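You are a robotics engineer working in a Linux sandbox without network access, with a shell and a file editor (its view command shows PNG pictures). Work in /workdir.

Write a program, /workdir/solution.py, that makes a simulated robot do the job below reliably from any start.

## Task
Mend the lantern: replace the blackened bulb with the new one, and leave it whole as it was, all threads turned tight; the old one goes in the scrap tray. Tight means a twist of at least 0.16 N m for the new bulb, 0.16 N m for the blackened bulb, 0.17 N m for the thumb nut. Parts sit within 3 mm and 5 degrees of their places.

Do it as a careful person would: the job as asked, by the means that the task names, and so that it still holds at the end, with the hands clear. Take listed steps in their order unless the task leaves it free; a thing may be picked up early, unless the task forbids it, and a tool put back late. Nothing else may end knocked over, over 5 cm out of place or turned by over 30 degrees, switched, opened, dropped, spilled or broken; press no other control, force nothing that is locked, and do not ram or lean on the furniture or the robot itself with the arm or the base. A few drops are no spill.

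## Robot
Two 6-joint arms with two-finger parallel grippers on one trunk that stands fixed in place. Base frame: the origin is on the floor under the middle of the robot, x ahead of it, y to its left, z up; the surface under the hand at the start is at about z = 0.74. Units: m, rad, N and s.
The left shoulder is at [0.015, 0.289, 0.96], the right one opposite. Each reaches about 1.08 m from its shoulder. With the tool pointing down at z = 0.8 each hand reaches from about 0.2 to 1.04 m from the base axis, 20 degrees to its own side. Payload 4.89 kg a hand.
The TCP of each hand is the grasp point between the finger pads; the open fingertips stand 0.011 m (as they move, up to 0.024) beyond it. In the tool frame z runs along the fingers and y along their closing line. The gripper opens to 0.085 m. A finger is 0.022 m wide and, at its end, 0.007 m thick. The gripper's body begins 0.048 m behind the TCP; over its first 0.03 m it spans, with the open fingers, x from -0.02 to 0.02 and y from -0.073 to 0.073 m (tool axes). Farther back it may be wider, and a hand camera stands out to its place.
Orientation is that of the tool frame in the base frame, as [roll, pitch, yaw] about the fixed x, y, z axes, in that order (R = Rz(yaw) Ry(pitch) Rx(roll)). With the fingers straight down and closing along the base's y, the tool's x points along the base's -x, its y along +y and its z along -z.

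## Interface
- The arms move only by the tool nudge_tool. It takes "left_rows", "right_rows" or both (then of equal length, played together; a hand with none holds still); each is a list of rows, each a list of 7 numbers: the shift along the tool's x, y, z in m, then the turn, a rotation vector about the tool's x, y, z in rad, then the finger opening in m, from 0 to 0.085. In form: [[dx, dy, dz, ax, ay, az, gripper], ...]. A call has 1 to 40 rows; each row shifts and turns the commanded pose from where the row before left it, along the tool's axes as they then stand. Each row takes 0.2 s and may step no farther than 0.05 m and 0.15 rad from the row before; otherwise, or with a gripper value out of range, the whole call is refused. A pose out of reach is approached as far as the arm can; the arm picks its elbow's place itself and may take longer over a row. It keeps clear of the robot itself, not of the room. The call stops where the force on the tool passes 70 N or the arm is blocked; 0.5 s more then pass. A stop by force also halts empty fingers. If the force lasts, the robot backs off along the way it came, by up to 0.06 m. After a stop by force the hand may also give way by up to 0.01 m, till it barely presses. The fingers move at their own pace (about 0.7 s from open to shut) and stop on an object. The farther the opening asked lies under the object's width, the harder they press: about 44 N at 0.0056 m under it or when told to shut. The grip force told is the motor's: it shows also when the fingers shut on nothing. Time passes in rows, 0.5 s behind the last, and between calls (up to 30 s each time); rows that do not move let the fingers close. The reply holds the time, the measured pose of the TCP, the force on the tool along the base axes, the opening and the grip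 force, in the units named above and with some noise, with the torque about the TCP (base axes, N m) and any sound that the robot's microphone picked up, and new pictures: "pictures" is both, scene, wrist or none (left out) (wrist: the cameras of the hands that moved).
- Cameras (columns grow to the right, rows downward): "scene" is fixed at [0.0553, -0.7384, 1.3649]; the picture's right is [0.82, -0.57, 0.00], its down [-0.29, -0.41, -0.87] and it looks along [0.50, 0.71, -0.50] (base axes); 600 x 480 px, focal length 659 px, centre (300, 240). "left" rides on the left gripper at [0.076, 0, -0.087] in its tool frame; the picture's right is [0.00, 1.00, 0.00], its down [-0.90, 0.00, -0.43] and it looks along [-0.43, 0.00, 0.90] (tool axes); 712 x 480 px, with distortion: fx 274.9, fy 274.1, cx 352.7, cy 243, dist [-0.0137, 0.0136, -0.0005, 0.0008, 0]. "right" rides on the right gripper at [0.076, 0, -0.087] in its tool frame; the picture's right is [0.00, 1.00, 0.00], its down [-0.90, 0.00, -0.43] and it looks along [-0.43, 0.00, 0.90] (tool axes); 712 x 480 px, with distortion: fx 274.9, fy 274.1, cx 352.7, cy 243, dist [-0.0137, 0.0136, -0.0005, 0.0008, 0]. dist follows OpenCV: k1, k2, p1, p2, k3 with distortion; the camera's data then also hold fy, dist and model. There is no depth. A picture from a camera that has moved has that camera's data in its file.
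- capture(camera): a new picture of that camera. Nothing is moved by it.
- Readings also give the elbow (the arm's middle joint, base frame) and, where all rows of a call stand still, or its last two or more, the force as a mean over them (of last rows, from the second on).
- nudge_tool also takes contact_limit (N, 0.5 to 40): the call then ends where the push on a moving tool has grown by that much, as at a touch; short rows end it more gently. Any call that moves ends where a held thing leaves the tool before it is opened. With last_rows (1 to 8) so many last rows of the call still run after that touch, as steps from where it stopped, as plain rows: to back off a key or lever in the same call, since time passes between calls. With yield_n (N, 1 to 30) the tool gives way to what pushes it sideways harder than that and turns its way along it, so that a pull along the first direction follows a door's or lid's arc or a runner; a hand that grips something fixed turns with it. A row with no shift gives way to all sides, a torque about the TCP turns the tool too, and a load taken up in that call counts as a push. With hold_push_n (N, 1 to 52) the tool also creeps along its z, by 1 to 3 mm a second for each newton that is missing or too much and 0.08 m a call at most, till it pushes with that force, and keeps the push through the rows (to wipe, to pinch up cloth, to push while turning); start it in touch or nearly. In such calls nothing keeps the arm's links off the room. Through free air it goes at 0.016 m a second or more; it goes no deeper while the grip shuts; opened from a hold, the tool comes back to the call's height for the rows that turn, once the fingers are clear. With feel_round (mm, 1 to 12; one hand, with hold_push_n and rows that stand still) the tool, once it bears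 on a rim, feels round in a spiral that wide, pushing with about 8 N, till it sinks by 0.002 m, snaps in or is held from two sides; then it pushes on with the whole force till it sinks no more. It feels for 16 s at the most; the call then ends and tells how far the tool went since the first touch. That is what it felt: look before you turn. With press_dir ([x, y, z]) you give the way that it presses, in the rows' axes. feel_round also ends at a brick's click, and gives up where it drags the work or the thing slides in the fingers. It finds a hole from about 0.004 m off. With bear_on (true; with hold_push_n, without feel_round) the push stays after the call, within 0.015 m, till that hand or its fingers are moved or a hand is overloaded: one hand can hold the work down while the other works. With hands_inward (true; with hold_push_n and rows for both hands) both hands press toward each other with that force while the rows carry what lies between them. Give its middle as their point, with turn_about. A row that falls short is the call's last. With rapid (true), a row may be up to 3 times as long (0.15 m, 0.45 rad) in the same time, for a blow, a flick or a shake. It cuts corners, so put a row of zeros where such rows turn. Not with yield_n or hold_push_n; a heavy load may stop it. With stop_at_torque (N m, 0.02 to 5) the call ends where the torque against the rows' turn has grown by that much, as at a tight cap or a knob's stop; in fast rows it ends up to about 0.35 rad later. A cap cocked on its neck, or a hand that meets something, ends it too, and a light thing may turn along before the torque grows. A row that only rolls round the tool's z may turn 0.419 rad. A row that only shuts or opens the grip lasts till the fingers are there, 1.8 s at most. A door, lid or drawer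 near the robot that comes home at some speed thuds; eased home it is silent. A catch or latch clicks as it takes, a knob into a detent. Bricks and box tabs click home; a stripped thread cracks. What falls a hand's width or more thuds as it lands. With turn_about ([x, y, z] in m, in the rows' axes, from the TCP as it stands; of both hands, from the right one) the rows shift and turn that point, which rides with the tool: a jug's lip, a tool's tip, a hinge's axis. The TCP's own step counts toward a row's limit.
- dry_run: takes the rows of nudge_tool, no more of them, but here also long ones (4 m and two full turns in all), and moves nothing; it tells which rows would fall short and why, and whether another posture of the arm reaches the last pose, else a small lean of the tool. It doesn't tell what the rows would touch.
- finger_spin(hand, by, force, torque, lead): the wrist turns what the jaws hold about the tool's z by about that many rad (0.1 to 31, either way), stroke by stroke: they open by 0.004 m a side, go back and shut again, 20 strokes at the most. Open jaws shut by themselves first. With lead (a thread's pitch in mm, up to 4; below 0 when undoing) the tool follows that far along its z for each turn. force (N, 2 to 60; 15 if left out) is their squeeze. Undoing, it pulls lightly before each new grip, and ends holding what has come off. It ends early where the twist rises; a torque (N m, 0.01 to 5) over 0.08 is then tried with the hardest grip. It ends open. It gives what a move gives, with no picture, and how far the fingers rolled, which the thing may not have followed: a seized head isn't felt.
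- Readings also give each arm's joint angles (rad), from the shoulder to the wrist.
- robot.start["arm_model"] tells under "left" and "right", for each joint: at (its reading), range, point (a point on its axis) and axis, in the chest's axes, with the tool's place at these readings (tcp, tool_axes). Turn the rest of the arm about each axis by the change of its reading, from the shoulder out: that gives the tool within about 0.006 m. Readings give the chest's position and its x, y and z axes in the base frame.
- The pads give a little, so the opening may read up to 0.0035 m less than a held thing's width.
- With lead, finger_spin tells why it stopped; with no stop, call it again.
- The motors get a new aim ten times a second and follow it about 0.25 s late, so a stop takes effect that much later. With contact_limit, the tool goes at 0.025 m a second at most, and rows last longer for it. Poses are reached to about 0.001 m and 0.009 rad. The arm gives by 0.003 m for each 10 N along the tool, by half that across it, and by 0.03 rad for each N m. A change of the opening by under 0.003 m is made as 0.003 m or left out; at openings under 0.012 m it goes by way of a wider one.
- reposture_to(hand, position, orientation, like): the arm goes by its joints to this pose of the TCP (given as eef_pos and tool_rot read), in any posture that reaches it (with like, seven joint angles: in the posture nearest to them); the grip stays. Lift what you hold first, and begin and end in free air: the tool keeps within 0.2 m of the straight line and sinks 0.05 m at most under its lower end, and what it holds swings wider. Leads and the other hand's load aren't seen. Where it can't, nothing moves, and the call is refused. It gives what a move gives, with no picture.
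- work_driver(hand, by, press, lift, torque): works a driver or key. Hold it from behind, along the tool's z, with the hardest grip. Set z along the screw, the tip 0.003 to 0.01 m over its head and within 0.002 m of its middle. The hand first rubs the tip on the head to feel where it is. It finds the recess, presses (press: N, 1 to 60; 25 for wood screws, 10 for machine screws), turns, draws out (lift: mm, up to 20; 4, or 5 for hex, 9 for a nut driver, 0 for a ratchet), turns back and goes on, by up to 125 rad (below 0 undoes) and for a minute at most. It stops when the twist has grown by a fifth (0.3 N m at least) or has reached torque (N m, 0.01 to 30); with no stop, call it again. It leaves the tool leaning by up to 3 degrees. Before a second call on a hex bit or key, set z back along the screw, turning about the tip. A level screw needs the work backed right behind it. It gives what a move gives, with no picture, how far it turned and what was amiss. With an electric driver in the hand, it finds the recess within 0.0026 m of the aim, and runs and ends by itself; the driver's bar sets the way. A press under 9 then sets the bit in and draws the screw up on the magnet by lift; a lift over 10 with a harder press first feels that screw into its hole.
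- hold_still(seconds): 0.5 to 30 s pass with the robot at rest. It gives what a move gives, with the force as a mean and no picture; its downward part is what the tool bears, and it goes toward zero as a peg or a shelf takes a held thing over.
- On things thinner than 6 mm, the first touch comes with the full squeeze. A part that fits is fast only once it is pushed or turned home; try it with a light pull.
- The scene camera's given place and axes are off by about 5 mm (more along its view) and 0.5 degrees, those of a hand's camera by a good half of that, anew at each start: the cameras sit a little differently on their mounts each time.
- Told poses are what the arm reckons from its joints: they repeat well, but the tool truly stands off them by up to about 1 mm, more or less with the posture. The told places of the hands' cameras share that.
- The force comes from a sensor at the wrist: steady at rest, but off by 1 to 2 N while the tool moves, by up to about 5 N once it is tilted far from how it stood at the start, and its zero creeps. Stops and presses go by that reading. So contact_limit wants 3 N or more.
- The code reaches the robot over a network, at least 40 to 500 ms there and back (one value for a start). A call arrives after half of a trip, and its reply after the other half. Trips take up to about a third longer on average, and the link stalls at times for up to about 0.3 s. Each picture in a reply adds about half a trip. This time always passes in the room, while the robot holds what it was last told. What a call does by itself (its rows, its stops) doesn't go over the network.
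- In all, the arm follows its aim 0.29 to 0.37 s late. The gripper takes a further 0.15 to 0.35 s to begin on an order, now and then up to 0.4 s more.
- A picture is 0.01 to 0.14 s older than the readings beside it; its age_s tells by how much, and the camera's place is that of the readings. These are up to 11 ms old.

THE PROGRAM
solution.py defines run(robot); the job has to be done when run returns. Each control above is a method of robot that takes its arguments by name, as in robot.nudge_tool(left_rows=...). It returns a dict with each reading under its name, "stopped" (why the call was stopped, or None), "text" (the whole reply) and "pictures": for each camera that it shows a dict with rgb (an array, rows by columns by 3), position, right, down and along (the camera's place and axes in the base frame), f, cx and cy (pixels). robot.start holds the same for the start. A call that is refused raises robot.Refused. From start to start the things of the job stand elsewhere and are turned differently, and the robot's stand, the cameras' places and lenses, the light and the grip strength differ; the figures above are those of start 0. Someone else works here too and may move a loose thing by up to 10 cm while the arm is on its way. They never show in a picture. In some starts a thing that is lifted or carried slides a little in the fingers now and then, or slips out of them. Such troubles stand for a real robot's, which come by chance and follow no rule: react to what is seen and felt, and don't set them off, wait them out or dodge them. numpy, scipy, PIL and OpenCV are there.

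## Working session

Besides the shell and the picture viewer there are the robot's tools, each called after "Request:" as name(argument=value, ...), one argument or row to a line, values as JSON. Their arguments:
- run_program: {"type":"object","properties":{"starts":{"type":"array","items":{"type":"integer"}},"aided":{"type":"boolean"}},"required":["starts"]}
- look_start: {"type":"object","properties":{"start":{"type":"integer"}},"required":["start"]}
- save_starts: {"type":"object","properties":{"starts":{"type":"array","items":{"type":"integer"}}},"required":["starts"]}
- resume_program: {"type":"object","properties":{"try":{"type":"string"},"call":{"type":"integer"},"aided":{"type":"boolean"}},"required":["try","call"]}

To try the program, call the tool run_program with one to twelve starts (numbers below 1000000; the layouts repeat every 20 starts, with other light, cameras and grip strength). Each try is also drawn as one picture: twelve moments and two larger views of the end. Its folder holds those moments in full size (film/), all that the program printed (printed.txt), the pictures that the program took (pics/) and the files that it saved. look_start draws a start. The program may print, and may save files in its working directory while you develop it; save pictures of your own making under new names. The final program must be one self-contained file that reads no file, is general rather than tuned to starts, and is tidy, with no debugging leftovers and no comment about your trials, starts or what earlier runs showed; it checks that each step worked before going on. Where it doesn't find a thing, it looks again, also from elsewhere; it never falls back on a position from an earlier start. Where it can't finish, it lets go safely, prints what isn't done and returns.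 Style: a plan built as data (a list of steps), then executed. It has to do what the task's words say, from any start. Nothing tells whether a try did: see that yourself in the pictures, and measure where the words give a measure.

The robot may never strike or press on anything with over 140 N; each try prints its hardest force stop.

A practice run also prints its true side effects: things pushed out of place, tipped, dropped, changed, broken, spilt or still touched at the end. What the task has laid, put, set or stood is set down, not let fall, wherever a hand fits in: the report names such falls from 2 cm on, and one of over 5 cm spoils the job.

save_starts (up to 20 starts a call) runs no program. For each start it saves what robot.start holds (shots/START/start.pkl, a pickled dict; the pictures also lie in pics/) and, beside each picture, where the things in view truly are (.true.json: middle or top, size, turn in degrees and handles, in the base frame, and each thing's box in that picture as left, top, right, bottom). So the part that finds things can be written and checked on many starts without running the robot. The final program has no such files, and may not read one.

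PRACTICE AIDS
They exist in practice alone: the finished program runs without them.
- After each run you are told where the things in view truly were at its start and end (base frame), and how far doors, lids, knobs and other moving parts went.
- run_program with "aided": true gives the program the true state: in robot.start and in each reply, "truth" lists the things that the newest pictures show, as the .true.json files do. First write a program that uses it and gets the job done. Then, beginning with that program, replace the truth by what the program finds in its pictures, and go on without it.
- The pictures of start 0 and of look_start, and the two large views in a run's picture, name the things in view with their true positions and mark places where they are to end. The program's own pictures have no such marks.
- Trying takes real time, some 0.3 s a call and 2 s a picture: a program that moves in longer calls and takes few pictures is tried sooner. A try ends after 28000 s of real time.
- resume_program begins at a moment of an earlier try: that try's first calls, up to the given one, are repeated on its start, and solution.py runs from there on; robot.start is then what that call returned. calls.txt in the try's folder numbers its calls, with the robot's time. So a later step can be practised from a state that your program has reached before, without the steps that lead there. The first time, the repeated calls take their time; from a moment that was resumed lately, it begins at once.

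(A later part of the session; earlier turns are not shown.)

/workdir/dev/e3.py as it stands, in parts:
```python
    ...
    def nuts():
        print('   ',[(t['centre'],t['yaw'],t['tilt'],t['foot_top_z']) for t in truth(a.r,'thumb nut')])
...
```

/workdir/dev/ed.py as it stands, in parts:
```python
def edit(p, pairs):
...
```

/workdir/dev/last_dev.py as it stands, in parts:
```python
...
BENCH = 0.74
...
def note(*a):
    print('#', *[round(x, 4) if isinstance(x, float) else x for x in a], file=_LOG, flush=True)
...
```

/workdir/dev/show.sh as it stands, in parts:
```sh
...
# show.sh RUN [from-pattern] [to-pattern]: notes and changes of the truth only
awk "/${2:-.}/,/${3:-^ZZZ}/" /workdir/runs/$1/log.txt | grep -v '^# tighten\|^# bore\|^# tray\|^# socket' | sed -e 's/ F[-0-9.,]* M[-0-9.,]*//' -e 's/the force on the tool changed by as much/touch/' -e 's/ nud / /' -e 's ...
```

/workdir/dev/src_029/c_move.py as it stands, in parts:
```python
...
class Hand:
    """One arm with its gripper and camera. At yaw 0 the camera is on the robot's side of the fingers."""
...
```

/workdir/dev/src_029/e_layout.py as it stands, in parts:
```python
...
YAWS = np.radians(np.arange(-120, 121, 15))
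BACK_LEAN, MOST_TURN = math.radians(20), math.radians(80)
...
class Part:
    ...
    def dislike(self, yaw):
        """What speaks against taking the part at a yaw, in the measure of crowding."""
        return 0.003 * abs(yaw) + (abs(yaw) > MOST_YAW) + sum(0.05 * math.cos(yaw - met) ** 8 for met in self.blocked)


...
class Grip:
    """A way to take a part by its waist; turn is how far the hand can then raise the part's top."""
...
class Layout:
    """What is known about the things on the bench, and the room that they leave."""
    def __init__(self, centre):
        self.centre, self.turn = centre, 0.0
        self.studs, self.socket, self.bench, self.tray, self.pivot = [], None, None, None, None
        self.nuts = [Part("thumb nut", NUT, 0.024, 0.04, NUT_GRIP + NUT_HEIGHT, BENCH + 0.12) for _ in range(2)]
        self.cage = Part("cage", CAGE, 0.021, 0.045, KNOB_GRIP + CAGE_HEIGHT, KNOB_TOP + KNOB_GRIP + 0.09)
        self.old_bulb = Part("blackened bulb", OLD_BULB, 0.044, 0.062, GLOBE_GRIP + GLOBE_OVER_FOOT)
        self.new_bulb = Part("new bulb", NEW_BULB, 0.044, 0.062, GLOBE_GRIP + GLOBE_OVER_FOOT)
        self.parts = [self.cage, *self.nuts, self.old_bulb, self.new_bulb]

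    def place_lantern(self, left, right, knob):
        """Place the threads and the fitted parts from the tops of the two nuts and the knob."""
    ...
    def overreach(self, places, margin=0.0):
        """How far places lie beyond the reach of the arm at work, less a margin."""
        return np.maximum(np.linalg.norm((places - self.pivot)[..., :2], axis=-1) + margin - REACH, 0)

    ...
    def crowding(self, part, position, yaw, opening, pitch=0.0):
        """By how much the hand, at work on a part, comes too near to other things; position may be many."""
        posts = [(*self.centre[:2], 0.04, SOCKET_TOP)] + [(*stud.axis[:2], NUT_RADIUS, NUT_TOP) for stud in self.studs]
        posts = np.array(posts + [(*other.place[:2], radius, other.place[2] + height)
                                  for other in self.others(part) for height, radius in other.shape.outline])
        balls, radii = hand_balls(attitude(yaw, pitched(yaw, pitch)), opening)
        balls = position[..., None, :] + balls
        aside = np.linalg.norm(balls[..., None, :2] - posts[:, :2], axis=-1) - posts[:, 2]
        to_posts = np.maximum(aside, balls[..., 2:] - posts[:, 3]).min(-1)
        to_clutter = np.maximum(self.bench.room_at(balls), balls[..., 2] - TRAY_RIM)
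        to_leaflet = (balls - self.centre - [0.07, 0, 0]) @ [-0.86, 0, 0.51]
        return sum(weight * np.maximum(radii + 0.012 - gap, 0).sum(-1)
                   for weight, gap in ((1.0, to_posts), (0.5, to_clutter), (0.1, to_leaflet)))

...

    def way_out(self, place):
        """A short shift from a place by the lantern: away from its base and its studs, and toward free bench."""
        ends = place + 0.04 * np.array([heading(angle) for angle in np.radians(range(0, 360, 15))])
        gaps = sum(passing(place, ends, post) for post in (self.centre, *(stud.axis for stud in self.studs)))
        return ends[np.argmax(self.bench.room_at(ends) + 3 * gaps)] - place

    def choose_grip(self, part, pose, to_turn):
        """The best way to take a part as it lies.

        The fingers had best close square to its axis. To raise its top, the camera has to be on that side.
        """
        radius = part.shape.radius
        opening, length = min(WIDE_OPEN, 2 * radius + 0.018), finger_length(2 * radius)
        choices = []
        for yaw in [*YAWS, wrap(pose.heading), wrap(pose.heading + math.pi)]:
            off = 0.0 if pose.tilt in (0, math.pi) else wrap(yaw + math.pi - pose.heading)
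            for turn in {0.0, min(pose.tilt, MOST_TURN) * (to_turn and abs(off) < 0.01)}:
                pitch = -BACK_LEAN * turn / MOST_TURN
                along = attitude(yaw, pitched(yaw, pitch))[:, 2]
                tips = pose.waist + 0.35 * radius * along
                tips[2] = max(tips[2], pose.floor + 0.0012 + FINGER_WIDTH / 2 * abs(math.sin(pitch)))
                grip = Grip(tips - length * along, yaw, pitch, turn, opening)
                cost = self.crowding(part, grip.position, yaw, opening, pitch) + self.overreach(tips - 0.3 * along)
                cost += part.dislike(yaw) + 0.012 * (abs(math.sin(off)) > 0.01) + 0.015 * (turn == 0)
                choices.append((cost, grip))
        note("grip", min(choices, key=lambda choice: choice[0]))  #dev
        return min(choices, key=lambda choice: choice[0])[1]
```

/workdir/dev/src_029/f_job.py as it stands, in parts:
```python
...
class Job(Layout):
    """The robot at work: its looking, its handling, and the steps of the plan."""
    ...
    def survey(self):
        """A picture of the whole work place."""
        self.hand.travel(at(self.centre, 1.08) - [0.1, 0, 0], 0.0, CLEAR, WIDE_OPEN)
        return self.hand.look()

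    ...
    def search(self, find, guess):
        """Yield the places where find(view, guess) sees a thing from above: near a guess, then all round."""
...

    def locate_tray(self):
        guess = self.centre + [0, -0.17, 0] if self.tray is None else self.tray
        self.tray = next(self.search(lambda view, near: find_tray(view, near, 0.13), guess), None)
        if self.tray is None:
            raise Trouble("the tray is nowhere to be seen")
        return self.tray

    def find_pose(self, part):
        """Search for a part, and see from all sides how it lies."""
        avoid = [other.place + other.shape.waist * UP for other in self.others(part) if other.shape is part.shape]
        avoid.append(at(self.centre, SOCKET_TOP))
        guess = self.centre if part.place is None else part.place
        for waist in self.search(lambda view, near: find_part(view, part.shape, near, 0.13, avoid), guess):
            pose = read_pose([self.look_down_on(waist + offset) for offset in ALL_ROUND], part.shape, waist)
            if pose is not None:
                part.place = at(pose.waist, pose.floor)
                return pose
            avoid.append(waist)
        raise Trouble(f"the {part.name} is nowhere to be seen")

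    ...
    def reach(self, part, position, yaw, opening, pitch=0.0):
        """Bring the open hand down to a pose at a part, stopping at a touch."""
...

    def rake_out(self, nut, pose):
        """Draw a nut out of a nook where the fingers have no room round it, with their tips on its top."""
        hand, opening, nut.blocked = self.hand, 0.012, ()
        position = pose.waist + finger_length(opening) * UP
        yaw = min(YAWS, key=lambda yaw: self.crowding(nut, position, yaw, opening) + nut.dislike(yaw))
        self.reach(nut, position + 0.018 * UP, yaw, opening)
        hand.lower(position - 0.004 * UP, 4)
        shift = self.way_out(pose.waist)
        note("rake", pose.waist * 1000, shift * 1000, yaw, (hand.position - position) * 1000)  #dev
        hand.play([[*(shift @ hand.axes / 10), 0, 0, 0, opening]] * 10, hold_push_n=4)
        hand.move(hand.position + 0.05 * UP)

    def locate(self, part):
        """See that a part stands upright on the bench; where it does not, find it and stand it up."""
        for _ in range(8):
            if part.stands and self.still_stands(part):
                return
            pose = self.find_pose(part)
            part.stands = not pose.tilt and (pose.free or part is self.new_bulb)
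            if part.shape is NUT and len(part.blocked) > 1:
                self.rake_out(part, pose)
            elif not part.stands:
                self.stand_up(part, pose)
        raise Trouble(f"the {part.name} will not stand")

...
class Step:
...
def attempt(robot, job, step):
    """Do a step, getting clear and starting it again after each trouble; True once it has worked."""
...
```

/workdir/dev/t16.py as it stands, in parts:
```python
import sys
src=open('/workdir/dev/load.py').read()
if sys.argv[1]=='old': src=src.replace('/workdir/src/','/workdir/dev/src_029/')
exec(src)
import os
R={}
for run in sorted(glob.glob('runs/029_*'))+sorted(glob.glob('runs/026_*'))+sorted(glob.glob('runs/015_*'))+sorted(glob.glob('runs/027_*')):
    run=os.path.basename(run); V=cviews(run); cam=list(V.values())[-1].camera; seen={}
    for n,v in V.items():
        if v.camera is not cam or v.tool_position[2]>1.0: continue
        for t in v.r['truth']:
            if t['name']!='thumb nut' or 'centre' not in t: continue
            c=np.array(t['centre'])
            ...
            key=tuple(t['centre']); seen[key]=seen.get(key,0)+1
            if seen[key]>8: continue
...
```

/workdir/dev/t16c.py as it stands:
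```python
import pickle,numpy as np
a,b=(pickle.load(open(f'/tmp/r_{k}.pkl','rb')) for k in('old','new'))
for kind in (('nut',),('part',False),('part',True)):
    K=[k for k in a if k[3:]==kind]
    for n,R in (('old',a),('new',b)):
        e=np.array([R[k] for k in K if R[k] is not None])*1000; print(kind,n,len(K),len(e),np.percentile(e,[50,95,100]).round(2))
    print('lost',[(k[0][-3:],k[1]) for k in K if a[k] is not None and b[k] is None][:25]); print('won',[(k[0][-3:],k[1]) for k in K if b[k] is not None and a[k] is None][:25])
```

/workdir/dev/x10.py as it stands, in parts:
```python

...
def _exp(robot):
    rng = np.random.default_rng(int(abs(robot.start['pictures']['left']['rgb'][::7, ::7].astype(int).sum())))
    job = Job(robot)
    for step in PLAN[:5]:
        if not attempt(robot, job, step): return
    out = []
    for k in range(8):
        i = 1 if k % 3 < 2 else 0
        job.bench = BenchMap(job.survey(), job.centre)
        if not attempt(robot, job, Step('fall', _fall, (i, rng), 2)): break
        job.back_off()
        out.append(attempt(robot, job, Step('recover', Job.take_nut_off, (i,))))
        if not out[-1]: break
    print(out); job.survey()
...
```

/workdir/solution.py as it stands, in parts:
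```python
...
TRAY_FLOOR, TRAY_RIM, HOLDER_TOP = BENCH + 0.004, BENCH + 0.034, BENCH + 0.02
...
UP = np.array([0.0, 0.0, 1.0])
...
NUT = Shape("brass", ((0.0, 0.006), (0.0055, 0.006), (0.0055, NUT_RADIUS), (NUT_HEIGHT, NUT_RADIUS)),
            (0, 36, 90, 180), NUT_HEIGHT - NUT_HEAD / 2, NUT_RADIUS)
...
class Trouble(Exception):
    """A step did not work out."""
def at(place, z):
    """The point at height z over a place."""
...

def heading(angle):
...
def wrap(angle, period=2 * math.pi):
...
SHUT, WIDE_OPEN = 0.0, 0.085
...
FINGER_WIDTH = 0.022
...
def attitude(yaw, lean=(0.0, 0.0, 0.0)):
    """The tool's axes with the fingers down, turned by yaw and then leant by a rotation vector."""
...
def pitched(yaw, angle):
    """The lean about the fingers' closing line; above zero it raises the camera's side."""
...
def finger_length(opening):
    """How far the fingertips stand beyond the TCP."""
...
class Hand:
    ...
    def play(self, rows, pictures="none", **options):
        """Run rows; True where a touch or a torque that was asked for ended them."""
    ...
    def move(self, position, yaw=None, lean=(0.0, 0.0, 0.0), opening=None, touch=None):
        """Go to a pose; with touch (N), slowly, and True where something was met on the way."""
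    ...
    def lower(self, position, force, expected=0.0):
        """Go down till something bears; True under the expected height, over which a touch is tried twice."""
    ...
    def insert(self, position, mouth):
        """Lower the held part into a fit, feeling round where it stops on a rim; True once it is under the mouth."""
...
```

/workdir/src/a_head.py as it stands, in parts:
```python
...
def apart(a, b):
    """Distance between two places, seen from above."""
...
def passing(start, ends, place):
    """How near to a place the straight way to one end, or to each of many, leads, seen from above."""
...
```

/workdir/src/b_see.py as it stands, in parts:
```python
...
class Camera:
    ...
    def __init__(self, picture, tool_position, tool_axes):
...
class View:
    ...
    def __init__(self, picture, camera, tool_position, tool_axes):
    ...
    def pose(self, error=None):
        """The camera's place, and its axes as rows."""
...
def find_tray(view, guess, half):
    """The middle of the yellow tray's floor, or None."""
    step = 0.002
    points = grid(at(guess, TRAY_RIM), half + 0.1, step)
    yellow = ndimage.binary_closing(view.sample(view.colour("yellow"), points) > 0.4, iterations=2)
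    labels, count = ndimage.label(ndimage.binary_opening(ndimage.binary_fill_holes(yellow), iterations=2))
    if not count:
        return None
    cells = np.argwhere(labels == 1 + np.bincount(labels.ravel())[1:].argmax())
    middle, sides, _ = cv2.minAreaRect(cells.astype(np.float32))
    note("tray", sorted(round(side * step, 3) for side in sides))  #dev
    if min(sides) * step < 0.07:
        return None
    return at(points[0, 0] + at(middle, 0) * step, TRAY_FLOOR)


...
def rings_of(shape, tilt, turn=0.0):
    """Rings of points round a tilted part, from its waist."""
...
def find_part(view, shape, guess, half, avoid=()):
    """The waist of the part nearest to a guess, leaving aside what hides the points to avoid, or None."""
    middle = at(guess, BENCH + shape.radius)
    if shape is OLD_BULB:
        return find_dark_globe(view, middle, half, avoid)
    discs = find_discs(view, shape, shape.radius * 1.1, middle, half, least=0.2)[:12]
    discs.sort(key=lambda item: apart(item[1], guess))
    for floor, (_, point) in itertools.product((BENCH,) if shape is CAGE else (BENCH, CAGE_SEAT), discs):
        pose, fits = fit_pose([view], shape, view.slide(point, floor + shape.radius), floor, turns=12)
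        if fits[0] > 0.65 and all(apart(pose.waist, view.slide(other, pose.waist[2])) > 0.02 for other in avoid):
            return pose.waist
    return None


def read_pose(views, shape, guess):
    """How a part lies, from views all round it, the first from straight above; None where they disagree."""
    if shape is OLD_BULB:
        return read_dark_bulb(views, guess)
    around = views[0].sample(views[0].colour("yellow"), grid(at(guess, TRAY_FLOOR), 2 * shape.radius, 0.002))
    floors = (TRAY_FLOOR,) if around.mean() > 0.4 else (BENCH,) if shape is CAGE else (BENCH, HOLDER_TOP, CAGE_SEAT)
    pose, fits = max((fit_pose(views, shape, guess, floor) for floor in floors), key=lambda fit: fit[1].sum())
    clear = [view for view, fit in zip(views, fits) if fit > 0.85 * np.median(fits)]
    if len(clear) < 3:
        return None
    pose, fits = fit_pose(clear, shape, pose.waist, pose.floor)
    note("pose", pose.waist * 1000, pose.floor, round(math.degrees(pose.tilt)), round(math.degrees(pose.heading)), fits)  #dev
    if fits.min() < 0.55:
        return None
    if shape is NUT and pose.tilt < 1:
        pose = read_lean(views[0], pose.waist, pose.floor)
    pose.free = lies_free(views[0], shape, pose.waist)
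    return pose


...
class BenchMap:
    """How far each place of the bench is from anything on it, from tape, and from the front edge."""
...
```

```bash
cd /workdir; python - <<'EOF'
import glob,re,numpy as np
seen=set()
for f in sorted(glob.glob('runs/0[12][0-9]_*/log.txt')+glob.glob('runs/03*/log.txt')):
    last={}
    for l in open(f):
        for k,v in re.findall(r' ([nCNO])\(([-0-9,]*)\)',l):
            v=np.array(v.split(','),float); last.setdefault(k,[]).append(v)
        m=re.match(r'# pose \[([^\]]*)\] (\S+) (\S+) (\S+) \[([^\]]*)\]',l)
        if m and last:
            fits=np.array(m[5].split(),float); p=np.array(m[1].split(),float)
            if fits.min()<0.6:
                d=min((np.hypot(*(v[:2]-p[:2])),k) for k in last for v in last[k][-4:])
                key=(f,round(p[0]/5),round(p[1]/5))
                if key not in seen: print(f[5:-8],p.round(),m[3],fits.round(2),round(d[0]),d[1])
                seen.add(key)
EOF
```

```text
026_start138 [ 493. -181.  766.] 180 [0.66 0.55 0.51 0.47] 11 O
026_start138 [ 837. -137.  792.] 0 [0.16 0.23 0.21] 273 O
026_start141 [684. -12. 766.] 180 [0.67 0.52 0.52 0.66] 9 O
026_start141 [682. -12. 766.] 180 [0.67 0.52 0.51 0.66] 8 O
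027_start160 [413. -20. 792.] 0 [0.85 0.42 0.45] 3 N
027_start160 [413. -14. 792.] 0 [0.85 0.44 0.38] 3 N
027_start164 [553. -21. 763.] 77 [0.36 0.73 0.46] 13 O
027_start168 [669.  54. 792.] 0 [0.27 0.4  0.36] 5 O
027_start168 [603.  30. 763.] 77 [0.77 0.7  0.58 0.59] 14 O
031_start202 [660. -51. 751.] 36 [0.68 0.56 0.67] 3 n
031_start207 [559. -19. 751.] 36 [0.6  0.68 0.57] 1 n
031_start207 [548. -12. 751.] 36 [0.65 0.56 0.62 0.52] 1 n
031_start207 [549. -13. 750.] 0 [0.57 0.61 0.72] 1 n
031_start215 [ 592. -180.  751.] 36 [0.65 0.54 0.64] 1 n
031_start215 [ 594. -182.  744.] 180 [0.58 0.59 0.62] 4 n
031_start218 [ 530. -142.  751.] 36 [0.71 0.7  0.46] 2 n
```

```bash
cd /workdir; cat > /tmp/e.py <<'EOF'
import sys; sys.path.insert(0,'dev')
from ed import edit
edit('src/b_see.py',[
('    if fits.min() < 0.55:\n','    if np.median(fits) < 0.5:\n'),
('''    """The middle of the yellow tray's floor, or None."""''','''    """The four corners of the yellow tray's rim, or None."""'''),
('''    middle, sides, _ = cv2.minAreaRect(cells.astype(np.float32))
    note("tray", sorted(round(side * step, 3) for side in sides))  #dev
    if min(sides) * step < 0.07:
        return None
    return at(points[0, 0] + at(middle, 0) * step, TRAY_FLOOR)
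''','''    box = cv2.minAreaRect(cells.astype(np.float32))
    note("tray", sorted(round(side * step, 3) for side in box[1]))  #dev
    if min(box[1]) * step < 0.07:
        return None
    return np.array([points[0, 0] + at(corner, 0) * step for corner in cv2.boxPoints(box)])
'''),
])
edit('src/e_layout.py',[
('''        self.studs, self.socket, self.bench, self.tray, self.pivot = [], None, None, None, None
''','''        self.studs, self.socket, self.bench, self.pivot = [], None, None, None
        self.tray, self.tray_rim = None, None
'''),
('''        posts = np.array(posts + [(*other''','''        posts += [(*point[:2], 0.0, TRAY_RIM) for point in self.tray_rim]
        posts = np.array(posts + [(*other'''),
(('    def way_out(self','    def choose_grip('),'''    def choose_rake(self, nut, position, opening):
        """The hand's yaw, its first place near a position, and its shift, to draw a nut into the open."""
        ways = np.array([heading(angle) for angle in np.radians(range(0, 360, 15))])
        starts = position + 0.006 * ways
        costs = {yaw: self.crowding(nut, starts, yaw, opening) + nut.dislike(yaw) for yaw in YAWS}
        yaw = min(costs, key=lambda yaw: costs[yaw].min())
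        start = starts[costs[yaw].argmin()]
        paths = np.linspace(start, start + 0.035 * ways, 5)
        return yaw, start, paths[-1, self.crowding(nut, paths, yaw, opening).sum(0).argmin()] - start

'''),
(('        The fingers had best close square','        note("grip"'),'''        The fingers had best close square to its axis, and never across the tray's wall. To raise its top,
        the camera has to be on that side. In a tight place the pads may take it a little off their middle.
        """
        radius = part.shape.radius
        opening, length = min(WIDE_OPEN, 2 * radius + 0.018), finger_length(2 * radius)
        choices = []
        for yaw in [*YAWS, wrap(pose.heading), wrap(pose.heading + math.pi)]:
            off = 0.0 if pose.tilt in (0, math.pi) else wrap(yaw + math.pi - pose.heading)
            raised = min(pose.tilt, MOST_TURN) * (to_turn and abs(off) < 0.01)
            for turn, aside in ((raised, 0.0), (0.0, 0.0), (0.0, 0.007), (0.0, -0.007)):
                pitch = -BACK_LEAN * turn / MOST_TURN
                _, closing, along = attitude(yaw, pitched(yaw, pitch)).T
                tips = pose.waist + 0.35 * radius * along + aside * heading(yaw)
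                tips[2] = max(tips[2], pose.floor + 0.0012 + FINGER_WIDTH / 2 * abs(math.sin(pitch)))
                grip = Grip(tips - length * along, yaw, pitch, turn, opening)
                jaws = tips - opening / 2 * closing, tips + opening / 2 * closing
                cost = self.crowding(part, grip.position, yaw, opening, pitch) + self.overreach(tips - 0.3 * along)
                cost += 0.2 * any(passing(*jaws, point) < 0.005 for point in self.tray_rim) + abs(aside)
                cost += part.dislike(yaw) + 0.012 * (abs(math.sin(off)) > 0.01) + 0.015 * (turn == 0)
                choices.append((cost, grip))
'''),
])
edit('src/f_job.py',[
(('    def locate_tray(self','    def find_pose('),'''    def sight_tray(self, view, near):
        """The middle of the tray's floor, or None; its rim is noted."""
        corners = find_tray(view, near, 0.13)
        if corners is None:
            return None
        self.tray_rim = np.linspace(corners, np.roll(corners, 1, axis=0), 16, endpoint=False).reshape(-1, 3)
        return at(corners.mean(0), TRAY_FLOOR)

    def locate_tray(self):
        guess = self.centre + [0, -0.17, 0] if self.tray is None else self.tray
        found = next(self.search(self.sight_tray, guess), None)
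        if found is None:
            raise Trouble("the tray is nowhere to be seen")
        self.tray = found
        return found

'''),
(('    def rake_out(self','    def locate(self'),'''    def rake_out(self, nut, pose):
        """Draw a nut out of a nook where the fingers have no room round it, with their tips on its top."""
        hand, opening, nut.blocked = self.hand, 0.004, ()
        top = pose.waist + rings_of(NUT, pose.tilt)[..., 2].max() * UP
        yaw, start, shift = self.choose_rake(nut, top + finger_length(opening) * UP, opening)
        self.reach(nut, start + 0.005 * UP, yaw, opening)
        hand.lower(start - 0.012 * UP, 4)
        note("rake", pose.waist * 1000, start * 1000, shift * 1000, yaw, (hand.position - start) * 1000)  #dev
        hand.play([[*(shift @ hand.axes / 10), 0, 0, 0, opening]] * 10, hold_push_n=4)
        hand.move(hand.position + 0.05 * UP)

'''),
])
EOF
cat dev/ed.py; python /tmp/e.py; sed -n '/def choose_rake/,$p' src/e_layout.py; dev/build.sh; python dev/lint.py; cp dev/v3/solution.py solution.py
```

```text
def edit(p, pairs):
    s=open(p).read()
    for a,b in pairs:
        if isinstance(a,tuple):
            assert s.count(a[0])==1,(p,a[0],s.count(a[0]))
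            i=s.index(a[0]); j=s.index(a[1],i); s=s[:i]+b+s[j:]
        else:
            assert s.count(a)==1,(p,a,s.count(a))
            s=s.replace(a,b)
    open(p,'w').write(s)
    def choose_rake(self, nut, position, opening):
        """The hand's yaw, its first place near a position, and its shift, to draw a nut into the open."""
        ways = np.array([heading(angle) for angle in np.radians(range(0, 360, 15))])
        starts = position + 0.006 * ways
        costs = {yaw: self.crowding(nut, starts, yaw, opening) + nut.dislike(yaw) for yaw in YAWS}
        yaw = min(costs, key=lambda yaw: costs[yaw].min())
        start = starts[costs[yaw].argmin()]
        paths = np.linspace(start, start + 0.035 * ways, 5)
        return yaw, start, paths[-1, self.crowding(nut, paths, yaw, opening).sum(0).argmin()] - start

    def choose_grip(self, part, pose, to_turn):
        """The best way to take a part as it lies.

        The fingers had best close square to its axis, and never across the tray's wall. To raise its top,
        the camera has to be on that side. In a tight place the pads may take it a little off their middle.
        """
        radius = part.shape.radius
        opening, length = min(WIDE_OPEN, 2 * radius + 0.018), finger_length(2 * radius)
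        choices = []
        for yaw in [*YAWS, wrap(pose.heading), wrap(pose.heading + math.pi)]:
            off = 0.0 if pose.tilt in (0, math.pi) else wrap(yaw + math.pi - pose.heading)
            raised = min(pose.tilt, MOST_TURN) * (to_turn and abs(off) < 0.01)
            for turn, aside in ((raised, 0.0), (0.0, 0.0), (0.0, 0.007), (0.0, -0.007)):
                pitch = -BACK_LEAN * turn / MOST_TURN
                _, closing, along = attitude(yaw, pitched(yaw, pitch)).T
                tips = pose.waist + 0.35 * radius * along + aside * heading(yaw)
                tips[2] = max(tips[2], pose.floor + 0.0012 + FINGER_WIDTH / 2 * abs(math.sin(pitch)))
                grip = Grip(tips - length * along, yaw, pitch, turn, opening)
                jaws = tips - opening / 2 * closing, tips + opening / 2 * closing
                cost = self.crowding(part, grip.position, yaw, opening, pitch) + self.overreach(tips - 0.3 * along)
                cost += 0.2 * any(passing(*jaws, point) < 0.005 for point in self.tray_rim) + abs(aside)
                cost += part.dislike(yaw) + 0.012 * (abs(math.sin(off)) > 0.01) + 0.015 * (turn == 0)
                choices.append((cost, grip))
        note("grip", min(choices, key=lambda choice: choice[0]))  #dev
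        return min(choices, key=lambda choice: choice[0])[1]
1656 solution.py
unused ['run']
unused methods []
unknown attrs ['HALF', 'STEP']
long lines []
```

```bash
cd /workdir; cat dev/x3.py; cat dev/build.sh; for r in 203 207 215 218; do n=$(grep -n "# DROP" runs/031_start$r/log.txt | tail -1 | cut -d: -f1); echo $r; grep -m1 calibrated runs/031_start$r/log.txt; sed -n "$((n+1)),$((n+5))p" runs/031_start$r/log.txt | cut -c1-60; done; tail -3 runs/031_start215/calls.txt; sed -n '225,232p' runs/031_start215/calls.txt | cut -c1-150
```

```text
def _job(robot, side, L, err, colour):
    robot.start['arm_model'] = {'left': {'point': [[0.06, 0.42, 0]]}, 'right': {'point': [[0.06, -0.42, 0]]}}; robot.start['chest position'] = [0, 0, 0.96]
    job = Job.__new__(Job); hand = Hand(robot, side); job.hands = {side: hand}; job.hand = hand; job.held = None
    robot._side = side
    L = at(L, BENCH); Layout.__init__(job, L); hand.camera.error = np.array(err); hand.camera.bench_colour = np.array(colour)
    job.pivot = hand.pivot
    o = Hand.__new__(Hand); o.robot = robot; o.side = 'left' if side == 'right' else 'right'; o.reading = robot.start; o.opening = 0.085
    o.move(np.array([0.45, L[1] + (0.65 if side == 'right' else -0.65), 1.12]), 0.0)
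    job.place_lantern(L + [0, .062, 0], L - [0, .062, 0], L)
    return job
def _exp(robot):
    if 'left' in robot.start['pictures']:
        job = _job(robot, 'left', (0.713, 0.1402), [-0.0038, -0.0022, 0.0038, -0.0033, 0.0015, 0.004], [188.33, 168.22, 144.4])
        P = {'c': (0.604, 0.097), 0: (0.67, 0.25), 1: (0.56, -0.05), 'o': (0.69, 0.33), 'n': (0.54, 0.17)}
    else:
        job = _job(robot, 'right', (0.6133, -0.06), [0.0034, -0.0009, -0.0005, -0.0017, 0.0048, 0.0015], [127.36, 116.22, 98.45])
        P = {'c': (0.49, 0.08), 0: (0.431, -0.082), 1: (0.47, -0.173), 'o': (0.611, 0.137), 'n': (0.467, -0.083)}
    for part, key in zip(job.parts, ('c', 0, 1, 'o', 'n')):
        part.place = at(P[key], BENCH); part.over = max(part.over, CLEAR)
    job.socket.rise = job.studs[0].rise = job.studs[1].rise = None
    job.bench = BenchMap(job.survey(), job.centre)
    for step in (Step('cage', Job.locate, (job.cage,), 3), Step('nut0', Job.locate, (job.nuts[0],), 3), Step('nut1', Job.locate, (job.nuts[1],), 3)):
        job.bench = BenchMap(job.survey(), job.centre)
        print(step.what, attempt(robot, job, step))
    job.survey()
_run = _exp
#!/bin/bash
cd /workdir
if [ "$1" = dev ]; then cat src/[a-z]_*.py dev/rec.py $2 > solution.py
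else cat src/[a-z]_*.py | grep -v '#dev$' > solution.py; fi
python -c "import ast;ast.parse(open('solution.py').read())" && wc -l solution.py
203
# calibrated 15 0.2346 {0: array([0.6131, 0.0014, 0.789 ]), 1: array([ 0.613 , -0.1227,  0.789 ]), 'knob': array([ 0.6132, -0.0607,  0.878 ])} [ 0.0016  0.0024 -0.0006 -0.005  -0.0071  0.0035]
402 t964 nud  586.8,-123.3,836.0 y1.57 F0.9,0.8,0.5 M-0.1,0.
403 t966 nud contact=15 587.1,-123.3,866.2 y1.57 F0.9,0.6,0.
404 t967 nud  586.6,-123.4,927.5 y1.57 F1.2,1.1,0.1 M-0.17,0
# STEP recover
405 t971 nud  689.3,-122.3,959.6 y0.00 F0.6,0.7,0.0 M-0.12,0
207
# calibrated 15 0.1812 {0: array([0.5629, 0.152 , 0.789 ]), 1: array([0.5629, 0.0275, 0.789 ]), 'knob': array([0.5629, 0.0897, 0.878 ])} [-0.0014  0.0001  0.0024 -0.0012  0.0014 -0.0018]
199 t447 nud  561.0,17.0,849.3 y1.57 F-0.2,0.6,0.6 M-0.09,-0
200 t449 nud contact=15 560.7,17.0,878.6 y1.57 F0.1,0.7,-0.3
201 t450 nud  561.1,17.0,928.5 y1.57 F0.0,0.7,-0.2 M-0.08,0.
# STEP recover
202 t453 nud  638.8,28.5,959.6 y0.00 F-0.6,1.0,0.3 M-0.15,-0
215
# calibrated 15 0.1616 {0: array([0.6128, 0.0024, 0.789 ]), 1: array([ 0.613 , -0.1221,  0.789 ]), 'knob': array([ 0.613 , -0.0598,  0.878 ])} [ 0.0019  0.0023  0.003  -0.0031 -0.0032  0.0024]
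199 t431 nud  611.6,-128.6,853.6 y1.57 F0.0,-0.8,0.6 M0.08,0
200 t433 nud contact=15 611.7,-128.6,883.2 y1.57 F-0.5,-0.2,
201 t434 nud  611.6,-128.8,929.0 y1.57 F-0.5,-0.7,-0.4 M0.08
# STEP recover
202 t437 nud  689.0,-121.1,959.6 y-0.00 F-0.6,-0.1,0.1 M0.0,
218
# calibrated 15 0.1873 {0: array([0.5632, 0.0523, 0.789 ]), 1: array([ 0.5631, -0.0723,  0.789 ]), 'knob': array([ 0.5631, -0.01  ,  0.878 ])} [-0.0045  0.0025  0.0021 -0.0015  0.0029  0.0011]
559 t1272 nud  557.2,-79.4,851.5 y1.57 F-1.1,-0.5,-0.3 M0.08
560 t1274 nud contact=15 556.6,-79.3,881.7 y1.57 F-1.0,-0.4,
561 t1276 nud  556.5,-79.4,928.4 y1.57 F-0.8,-0.2,-0.8 M0.05
# STEP recover
562 t1279 nud  639.5,-72.1,960.0 y-0.01 F-0.8,-0.5,-1.2 M0.0
432 890.2 s nudge_tool
433 893.0 s nudge_tool
434 894.0 s nudge_tool
225 475.3 s nudge_tool
226 477.2 s nudge_tool
227 478.1 s nudge_tool
228 479.8 s nudge_tool
229 480.8 s nudge_tool
230 483.3 s nudge_tool
231 485.2 s nudge_tool
232 487.2 s nudge_tool
```

```bash
cd /workdir; cat > dev/x11.py <<'EOF'

_CASES = {(689, -122): ((0.6131, -0.0607), [0.0016, 0.0024, -0.0006, -0.005, -0.0071, 0.0035]),
          (639, 28): ((0.5629, 0.0897), [-0.0014, 0.0001, 0.0024, -0.0012, 0.0014, -0.0018]),
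          (689, -121): ((0.613, -0.0598), [0.0019, 0.0023, 0.003, -0.0031, -0.0032, 0.0024]),
          (640, -72): ((0.5631, -0.01), [-0.0045, 0.0025, 0.0021, -0.0015, 0.0029, 0.0011])}
def _exp(robot):
    robot.start['arm_model'] = {'left': {'point': [[0.06, 0.42, 0]]}, 'right': {'point': [[0.06, -0.42, 0]]}}; robot.start['chest position'] = [0, 0, 0.96]
    side = 'left' if 'left' in robot.start['pictures'] else 'right'
    job = Job.__new__(Job); hand = Hand(robot, side); job.hands = {side: hand}; job.hand = hand; job.held = None
    robot._side = side
    L, err = _CASES[min(_CASES, key=lambda k: apart(k, hand.position * 1000))]
    L = at(L, BENCH); Layout.__init__(job, L); hand.camera.error = np.array(err)
    job.pivot = hand.pivot
    job.place_lantern(L + [0, .062, 0], L - [0, .062, 0], L)
    job.bench = BenchMap(job.survey(), job.centre)
    job.locate_tray()
    job.studs[0].rise = job.studs[1].rise = None
    job.nuts[0].place = None
    job.nuts[1].place = at(job.nuts[1].home, BENCH)
    print(attempt(robot, job, Step('recover', Job.take_nut_off, (1,), 5)))
    job.survey()
_run = _exp
EOF
dev/build.sh dev dev/x11.py
```

```text
1757 solution.py
```

Request:
resume_program(
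  try="031_start215",
  call=203,
  aided=true,
)

```text
start 215: the program ran to its end; ended at 682 s after 114 calls; force stops 0; side effects: none; picture: runs/032_start215/film.png
truly, at the start (base frame, m): caged glass middle [0.613, -0.06, 0.824], turned -90.0 degrees; new bulb middle [0.468, -0.117, 0.781], turned -103.0 degrees; thumb nut middle [0.613, 0.002, 0.782], turned -90.0 degrees; thumb nut middle [0.613, -0.122, 0.782], turned -90.0 degrees; blackened bulb middle [0.613, -0.06, 0.807], turned -90.0 degrees; scrap tray top [0.578, -0.23, 0.744], turned 90.0 degrees; blue bus bar middle [0.638, -0.435, 0.747], turned 0.0 degrees; strip gland middle [0.578, -0.487, 0.752], turned -180.0 degrees; brown bus bar middle [0.638, -0.395, 0.747], turned 0.0 degrees; green bus bar middle [0.638, -0.355, 0.747], turned 0.0 degrees; cartridge fuse middle [0.783, -0.41, 0.76], turned -90.0 degrees; socket lid middle [0.722, 0.245, 0.794], turned to -0.0 degrees (shut 0.0, open 115.0); terminal block middle [0.573, -0.565, 0.747], turned -90.0 degrees; fuse block middle [0.783, -0.41, 0.747], turned -90.0 degrees; brown mailer right inner wall middle [0.543, 0.267, 0.741], turned to 0.0 degrees (shut 90.0, open 0.0); rocker switch middle [0.573, -0.62, 0.753], turned -90.0 degrees
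truly, at the end (base frame, m): caged glass middle [0.613, -0.06, 0.824], turned -90.0 degrees; new bulb middle [0.468, -0.117, 0.781], turned -104.0 degrees; thumb nut middle [0.481, -0.028, 0.747], turned 63.0 degrees; thumb nut middle [0.52, 0.002, 0.747], turned 72.0 degrees; blackened bulb middle [0.613, -0.06, 0.807], turned -90.0 degrees; scrap tray top [0.58, -0.253, 0.744], turned 85.0 degrees; brown mailer left front ear middle [0.456, 0.584, 0.741], turned to -0.0 degrees (shut 90.0, open 0.0); brown mailer front wall middle [0.455, 0.47, 0.741], turned to 0.0 degrees (shut 90.0, open 0.0); brown mailer left outer wall middle [0.543, 0.598, 0.741], turned to -0.0 degrees (shut 90.0, open 0.0); brown mailer left wall top middle [0.543, 0.636, 0.741], turned to 0.0 degrees (shut 90.0, open 0.0); brown mailer left inner wall middle [0.543, 0.673, 0.741], turned to 0.0 degrees (shut 90.0, open 0.0); brown mailer middle [0.543, 0.47, 0.741], turned -90.0 degrees; bulb holder middle [0.461, -0.146, 0.75], turned -103.0 degrees; brown mailer left back ear middle [0.63, 0.584, 0.741], turned to 0.0 degrees (shut 90.0, open 0.0); brown mailer right front ear middle [0.456, 0.356, 0.741], turned to -0.0 degrees (shut 90.0, open 0.0); brown mailer back wall middle [0.632, 0.47, 0.741], turned to -0.0 degrees (shut 90.0, open 0.0)
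truly, parts that move: socket lid turns from 0 (shut) to 115 (open) degrees: -0 at the start, -0 to -0 on the way, -0 at the end; brown mailer right inner wall turns from 90 (shut) to 0 (open) degrees: 0 at the start, 0 to 0 on the way, 0 at the end; brown mailer front wall turns from 90 (shut) to 0 (open) degrees: 0 at the start, 0 to 0 on the way, 0 at the end; brown mailer left front ear turns from 90 (shut) to 0 (open) degrees: -0 at the start, -0 to -0 on the way, -0 at the end; brown mailer right front ear turns from 90 (shut) to 0 (open) degrees: -0 at the start, -0 to -0 on the way, -0 at the end; brown mailer left outer wall turns from 90 (shut) to 0 (open) degrees: -0 at the start, -0 to -0 on the way, -0 at the end; brown mailer right outer wall turns from 90 (shut) to 0 (open) degrees: -0 at the start, -0 to -0 on the way, -0 at the end; brown mailer left wall top turns from 90 (shut) to 0 (open) degrees: 0 at the start, 0 to 0 on the way, 0 at the end
True
```

Request:
resume_program(
  try="031_start207",
  call=203,
  aided=true,
)

```text
start 207: the program ran to its end; ended at 494 s after 24 calls; force stops 0; side effects: none; picture: runs/033_start207/film.png
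truly, at the start (base frame, m): caged glass middle [0.563, 0.09, 0.824], turned -90.0 degrees; new bulb middle [0.466, 0.097, 0.781], turned -102.0 degrees; thumb nut middle [0.563, 0.152, 0.782], turned -90.0 degrees; thumb nut middle [0.563, 0.028, 0.782], turned -90.0 degrees; blackened bulb middle [0.563, 0.09, 0.807], turned -90.0 degrees; scrap tray top [0.6, -0.062, 0.744], turned -80.0 degrees; socket lid middle [0.672, 0.395, 0.794], turned to -0.0 degrees (shut 0.0, open 115.0); green sample socket middle [0.668, 0.395, 0.768], turned -90.0 degrees; green bus bar middle [0.588, -0.205, 0.747], turned 0.0 degrees; brown mailer right lid wing middle [0.668, 0.512, 0.741], turned to 0.0 degrees (shut 90.0, open 0.0); brown bus bar middle [0.588, -0.245, 0.747], turned 0.0 degrees; brown mailer right back ear middle [0.58, 0.506, 0.741], turned to 0.0 degrees (shut 90.0, open 0.0); cartridge fuse middle [0.733, -0.26, 0.76], turned -90.0 degrees; blue bus bar middle [0.588, -0.285, 0.747], turned 0.0 degrees; scrap tray middle [0.6, -0.062, 0.757], turned 100.0 degrees; fuse block middle [0.733, -0.26, 0.747], turned -90.0 degrees
truly, at the end (base frame, m): caged glass middle [0.563, 0.09, 0.824], turned -90.0 degrees; new bulb middle [0.466, 0.097, 0.781], turned -102.0 degrees; thumb nut middle [0.463, 0.182, 0.747], turned 80.0 degrees; thumb nut middle [0.558, -0.018, 0.749], turned -84.0 degrees; blackened bulb middle [0.563, 0.09, 0.807], turned -90.0 degrees; scrap tray top [0.602, -0.072, 0.744], turned -75.0 degrees; rocker switch middle [0.523, -0.47, 0.753], turned -90.0 degrees; terminal block middle [0.523, -0.415, 0.747], turned -90.0 degrees; bulb holder middle [0.459, 0.068, 0.75], turned -102.0 degrees; strip base middle [0.618, -0.485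, 0.769], turned -90.0 degrees; strip gland middle [0.528, -0.337, 0.752], turned -180.0 degrees; scrap tray middle [0.602, -0.072, 0.757], turned 105.0 degrees; strip hood middle [0.733, -0.485, 0.759], turned -90.0 degrees; neutral bar middle [0.513, -0.875, 0.751], turned -90.0 degrees; blue bus bar middle [0.588, -0.285, 0.747], turned 0.0 degrees; lantern leaflet middle [0.812, 0.121, 0.873], turned -93.0 degrees
truly, parts that move: socket lid turns from 0 (shut) to 115 (open) degrees: -0 at the start, -0 to -0 on the way, -0 at the end; brown mailer right lid wing turns from 90 (shut) to 0 (open) degrees: 0 at the start, 0 to 0 on the way, 0 at the end; brown mailer right back ear turns from 90 (shut) to 0 (open) degrees: 0 at the start, 0 to 0 on the way, 0 at the end; brown mailer right inner wall turns from 90 (shut) to 0 (open) degrees: 0 at the start, 0 to 0 on the way, 0 at the end; brown mailer right wall top turns from 90 (shut) to 0 (open) degrees: 0 at the start, 0 to 0 on the way, 0 at the end; brown mailer right outer wall turns from 90 (shut) to 0 (open) degrees: -0 at the start, -0 to -0 on the way, -0 at the end; brown mailer right front ear turns from 90 (shut) to 0 (open) degrees: -0 at the start, -0 to -0 on the way, -0 at the end
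True
```

```bash
cd /workdir; cat runs/032_start215/log.txt | grep '^#\|[nT](\|STOP\|hold\|g[1-9][0-9]' | grep -v '^# bore\|^# free' | sed -e 's/ F[-0-9.,]* M[-0-9.,]*//' -e 's/the force on the tool changed by as much/touch/' -e 's/np.float64//g' -e 's/\(\.[0-9][0-9][0-9][0-9]\)[0-9]*/\1/g' | cut -c1-170 | head -70; echo; grep '^#' runs/033_start207/log.txt | cut -c1-120
```

```text
1 t440 nud  513.2,-60.9,1080.5 y0.00 w0.0852 g0.1  C(613,-60,824,-90,0) N(468,-117,781,-103,0) n(481,-28,747,63,0) n(592,-179,752,-145,90) O(613,-60,807,-90,0) H(461,-146
3 t443 nud  653.8,-230.0,979.5 y0.00 w0.0852 g0.0  T(578,-238,757,-93,0)
# tray [0.105, 0.128]
# tray [0.106, 0.127]
# STEP recover
# pose [ 591.0625 -177.8625  752.    ] 0.74 90 125 [0.5885 0.7849 0.5856 0.5234]
# grip ((0.1018), Grip(position=array([ 0.5929, -0.1711,  0.7708]), yaw=(1.3089), pitch=-0.0, turn=0.0, opening=0.0419))
23 t484 nud  593.3,-170.6,770.6 y1.31 w0.0145 g37.3  n(590,-182,752,-113,90) T(580,-253,757,-95,0)
24 t486 nud contact=12 593.2,-170.7,801.2 y1.31 w0.0145 g37.6  n(590,-182,782,-113,90)
# open spot [ 0.533  -0.1398  0.74  ] 1.5708 0.0161
25 t488 nud  593.1,-170.8,859.7 y1.31 w0.0145 g36.5  n(590,-182,841,-113,90)
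26 t490 nud  532.5,-139.9,860.4 y1.57 w0.0145 g37.0  n(532,-152,842,-98,90)
27 t491 nud  533.2,-139.9,801.2 y1.57 w0.0145 g36.4  n(533,-152,783,-98,90)
28 t493 nud contact=4 534.0,-140.0,770.9 y1.57 w0.0145 g36.8 STOP touch n(534,-152,752,-98,90)
29 t494 nud contact=4 533.8,-140.0,770.9 y1.57 w0.0145 g37.0 STOP touch n(534,-152,752,-97,90)
30 t496 nud  533.8,-140.0,770.9 y1.57 w0.0325 g0.2  N(466,-117,781,-104,3) n(534,-151,752,-98,90)
# pose [ 530.6438 -151.      752.    ] 0.74 90 175 [0.8893 0.8288 0.8803 0.8668]
# grip ((0.0346), Grip(position=array([ 0.5306, -0.151 ,  0.7708]), yaw=(-1.3089), pitch=(-0.0), turn=(0.0), opening=0.0419))
45 t532 nud  530.7,-152.0,771.0 y-1.31 w0.0139 g36.5  n(530,-148,752,-75,90)
46 t534 nud contact=12 530.9,-152.7,801.2 y-1.31 w0.0139 g37.0  n(530,-148,783,-75,90)
# open spot [ 0.533  -0.1398  0.74  ] 1.5708 -0.0097
47 t536 nud  530.3,-151.9,859.9 y-1.31 w0.0139 g36.8  n(529,-148,841,-75,90)
48 t541 nud  533.1,-140.2,859.6 y1.57 w0.0139 g36.6  n(533,-144,841,91,89)
49 t542 nud  532.9,-139.5,801.9 y1.57 w0.0139 g36.8  n(533,-144,783,91,89)
50 t545 nud contact=4 533.4,-139.8,770.7 y1.57 w0.0139 g36.4 STOP touch n(534,-144,752,91,90)
51 t546 nud contact=4 533.3,-139.8,770.7 y1.57 w0.0139 g37.0 STOP touch n(533,-144,752,91,90)
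52 t547 nud  533.3,-139.8,770.7 y1.57 w0.0316 g0.2  N(466,-117,781,-104,3) n(534,-144,752,90,90)
# pose [ 536.1875 -144.4     752.    ] 0.74 90 0 [0.8924 0.8822 0.8665 0.8993]
# grip ((0.0318), Grip(position=array([ 0.5362, -0.1444,  0.7708]), yaw=(-1.3089), pitch=(-0.0), turn=(0.0), opening=0.0419))
67 t582 nud  537.0,-144.1,770.7 y-1.31 w0.0139 g36.9  n(537,-145,752,106,90)
68 t584 nud contact=12 536.7,-144.1,800.0 y-1.31 w0.0139 g36.6  n(537,-145,781,106,90)
# open spot [ 0.533  -0.1398  0.74  ] 1.5708 -0.012
69 t586 nud  536.5,-144.2,860.4 y-1.31 w0.0139 g37.0  n(537,-145,842,106,90)
70 t592 nud  532.9,-140.0,860.8 y1.57 w0.0139 g36.6  n(533,-139,842,-88,90)
71 t593 nud  533.1,-139.9,800.7 y1.57 w0.0139 g37.1  n(533,-139,782,-88,90)
72 t595 nud contact=4 533.2,-139.4,770.6 y1.57 w0.0139 g36.8 STOP touch n(533,-138,752,-88,90)
73 t596 nud contact=4 533.2,-139.4,770.6 y1.57 w0.0139 g37.1 STOP touch
74 t598 nud  533.1,-139.4,770.6 y1.57 w0.0316 g0.0  N(466,-117,781,-104,3) n(533,-138,752,-89,90)
# pose [ 530.6438 -138.8562  752.    ] 0.74 90 -180 [0.8861 0.8457 0.8678 0.8678]
# grip ((0.0134), Grip(position=array([ 0.5242, -0.1389,  0.7696]), yaw=(0.0), pitch=(-0.3490), turn=(1.3962), opening=0.0419))
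89 t633 nud  525.1,-138.8,769.6 y-0.00 w0.0248 g37.1  n(533,-139,752,-90,90)
90 t635 nud contact=12 524.8,-138.9,799.6 y-0.00 w0.0248 g37.1  n(533,-139,782,-90,90)
# open spot [0.521  0.0162 0.74  ] 1.5708 -0.012
91 t637 nud  524.5,-139.0,859.9 y-0.00 w0.0248 g36.8  n(533,-139,842,-90,90)
92 t638 nud  524.2,-138.9,860.4 y0.00 w0.0248 g36.9  n(526,-139,841,-41,70) SLIP[-1.4 -0.3 19.2]->[-1.7  0.  19.4],tilt90->70
93 t642 nud  522.3,16.3,859.6 y1.57 w0.0248 g36.7  n(522,18,840,48,70)
94 t644 nud  520.3,16.4,801.8 y1.57 w0.0248 g36.8  n(520,0,791,73,10) SLIP[-1.7  0.  19.4]->[-1.1  0.3 19.6],tilt70->10
95 t647 nud contact=4 520.6,16.2,761.3 y1.57 w0.0248 g37.0 STOP touch n(521,0,750,73,10)
96 t648 nud contact=4 520.6,16.2,761.3 y1.57 w0.0248 g36.9 STOP touch
97 t649 nud  520.6,16.2,761.2 y1.57 w0.0428 g0.1  n(520,2,747,72,0)
# pose [520.2938   1.7    749.75  ] 0.74 0 -180 [0.9597 0.8994 0.8922 0.9328]
# stands thumb nut [-0.1161  0.0838 14.    ]

# tray [0.105, 0.127]
# tray [0.105, 0.127]
# STEP recover
# pose [462.3563 181.7813 749.75  ] 0.74 0 -180 [0.9275 0.9102 0.8526 0.9117]
# bore off [0. 0. 0.]
# free 1.0
# bore off [0. 0. 0.]
# stands thumb nut [-0.3263 -0.2684 14.    ]
```

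```bash
cd /workdir; cp dev/v3/solution.py solution.py; ls -la /tmp/r_*.pkl; cp /tmp/r_new.pkl /tmp/r_old.pkl; time python dev/t16.py new; python dev/t16c.py
```

```text
-rw-r--r-- 1 agent agent 107453 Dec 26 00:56 /tmp/r_new.pkl
-rw-r--r-- 1 agent agent 107429 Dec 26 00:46 /tmp/r_old.pkl
('nut',) old 1485 1264 [0.68 1.56 2.57]
('nut',) new 1485 1267 [0.68 1.55 2.57]
lost []
won [('139', 25), ('141', 25), ('161', 25)]
('part', False) old 838 684 [1.51 3.31 5.43]
('part', False) new 838 682 [1.52 3.36 5.43]
lost [('t60', 204), ('t76', 202)]
won []
('part', True) old 260 219 [2.37 4.07 6.44]
('part', True) new 260 220 [ 2.37  4.14 17.09]
lost [('182', 584), ('186', 96), ('186', 106), ('142', 413), ('147', 110)]
won [('181', 210), ('183', 552), ('183', 562), ('183', 580), ('137', 112), ('147', 116)]
real	3m11.026s
user	3m0.155s
sys	0m7.927s
```

```bash
cd /workdir; sed -i 's/if fits\[0\] > 0.65 and/if fits[0] > 0.6 and/' src/b_see.py; sed -i 's/for k in range(8):/for k in range(7):/' dev/x10.py; dev/build.sh dev dev/x10.py
```

```text
1761 solution.py
```

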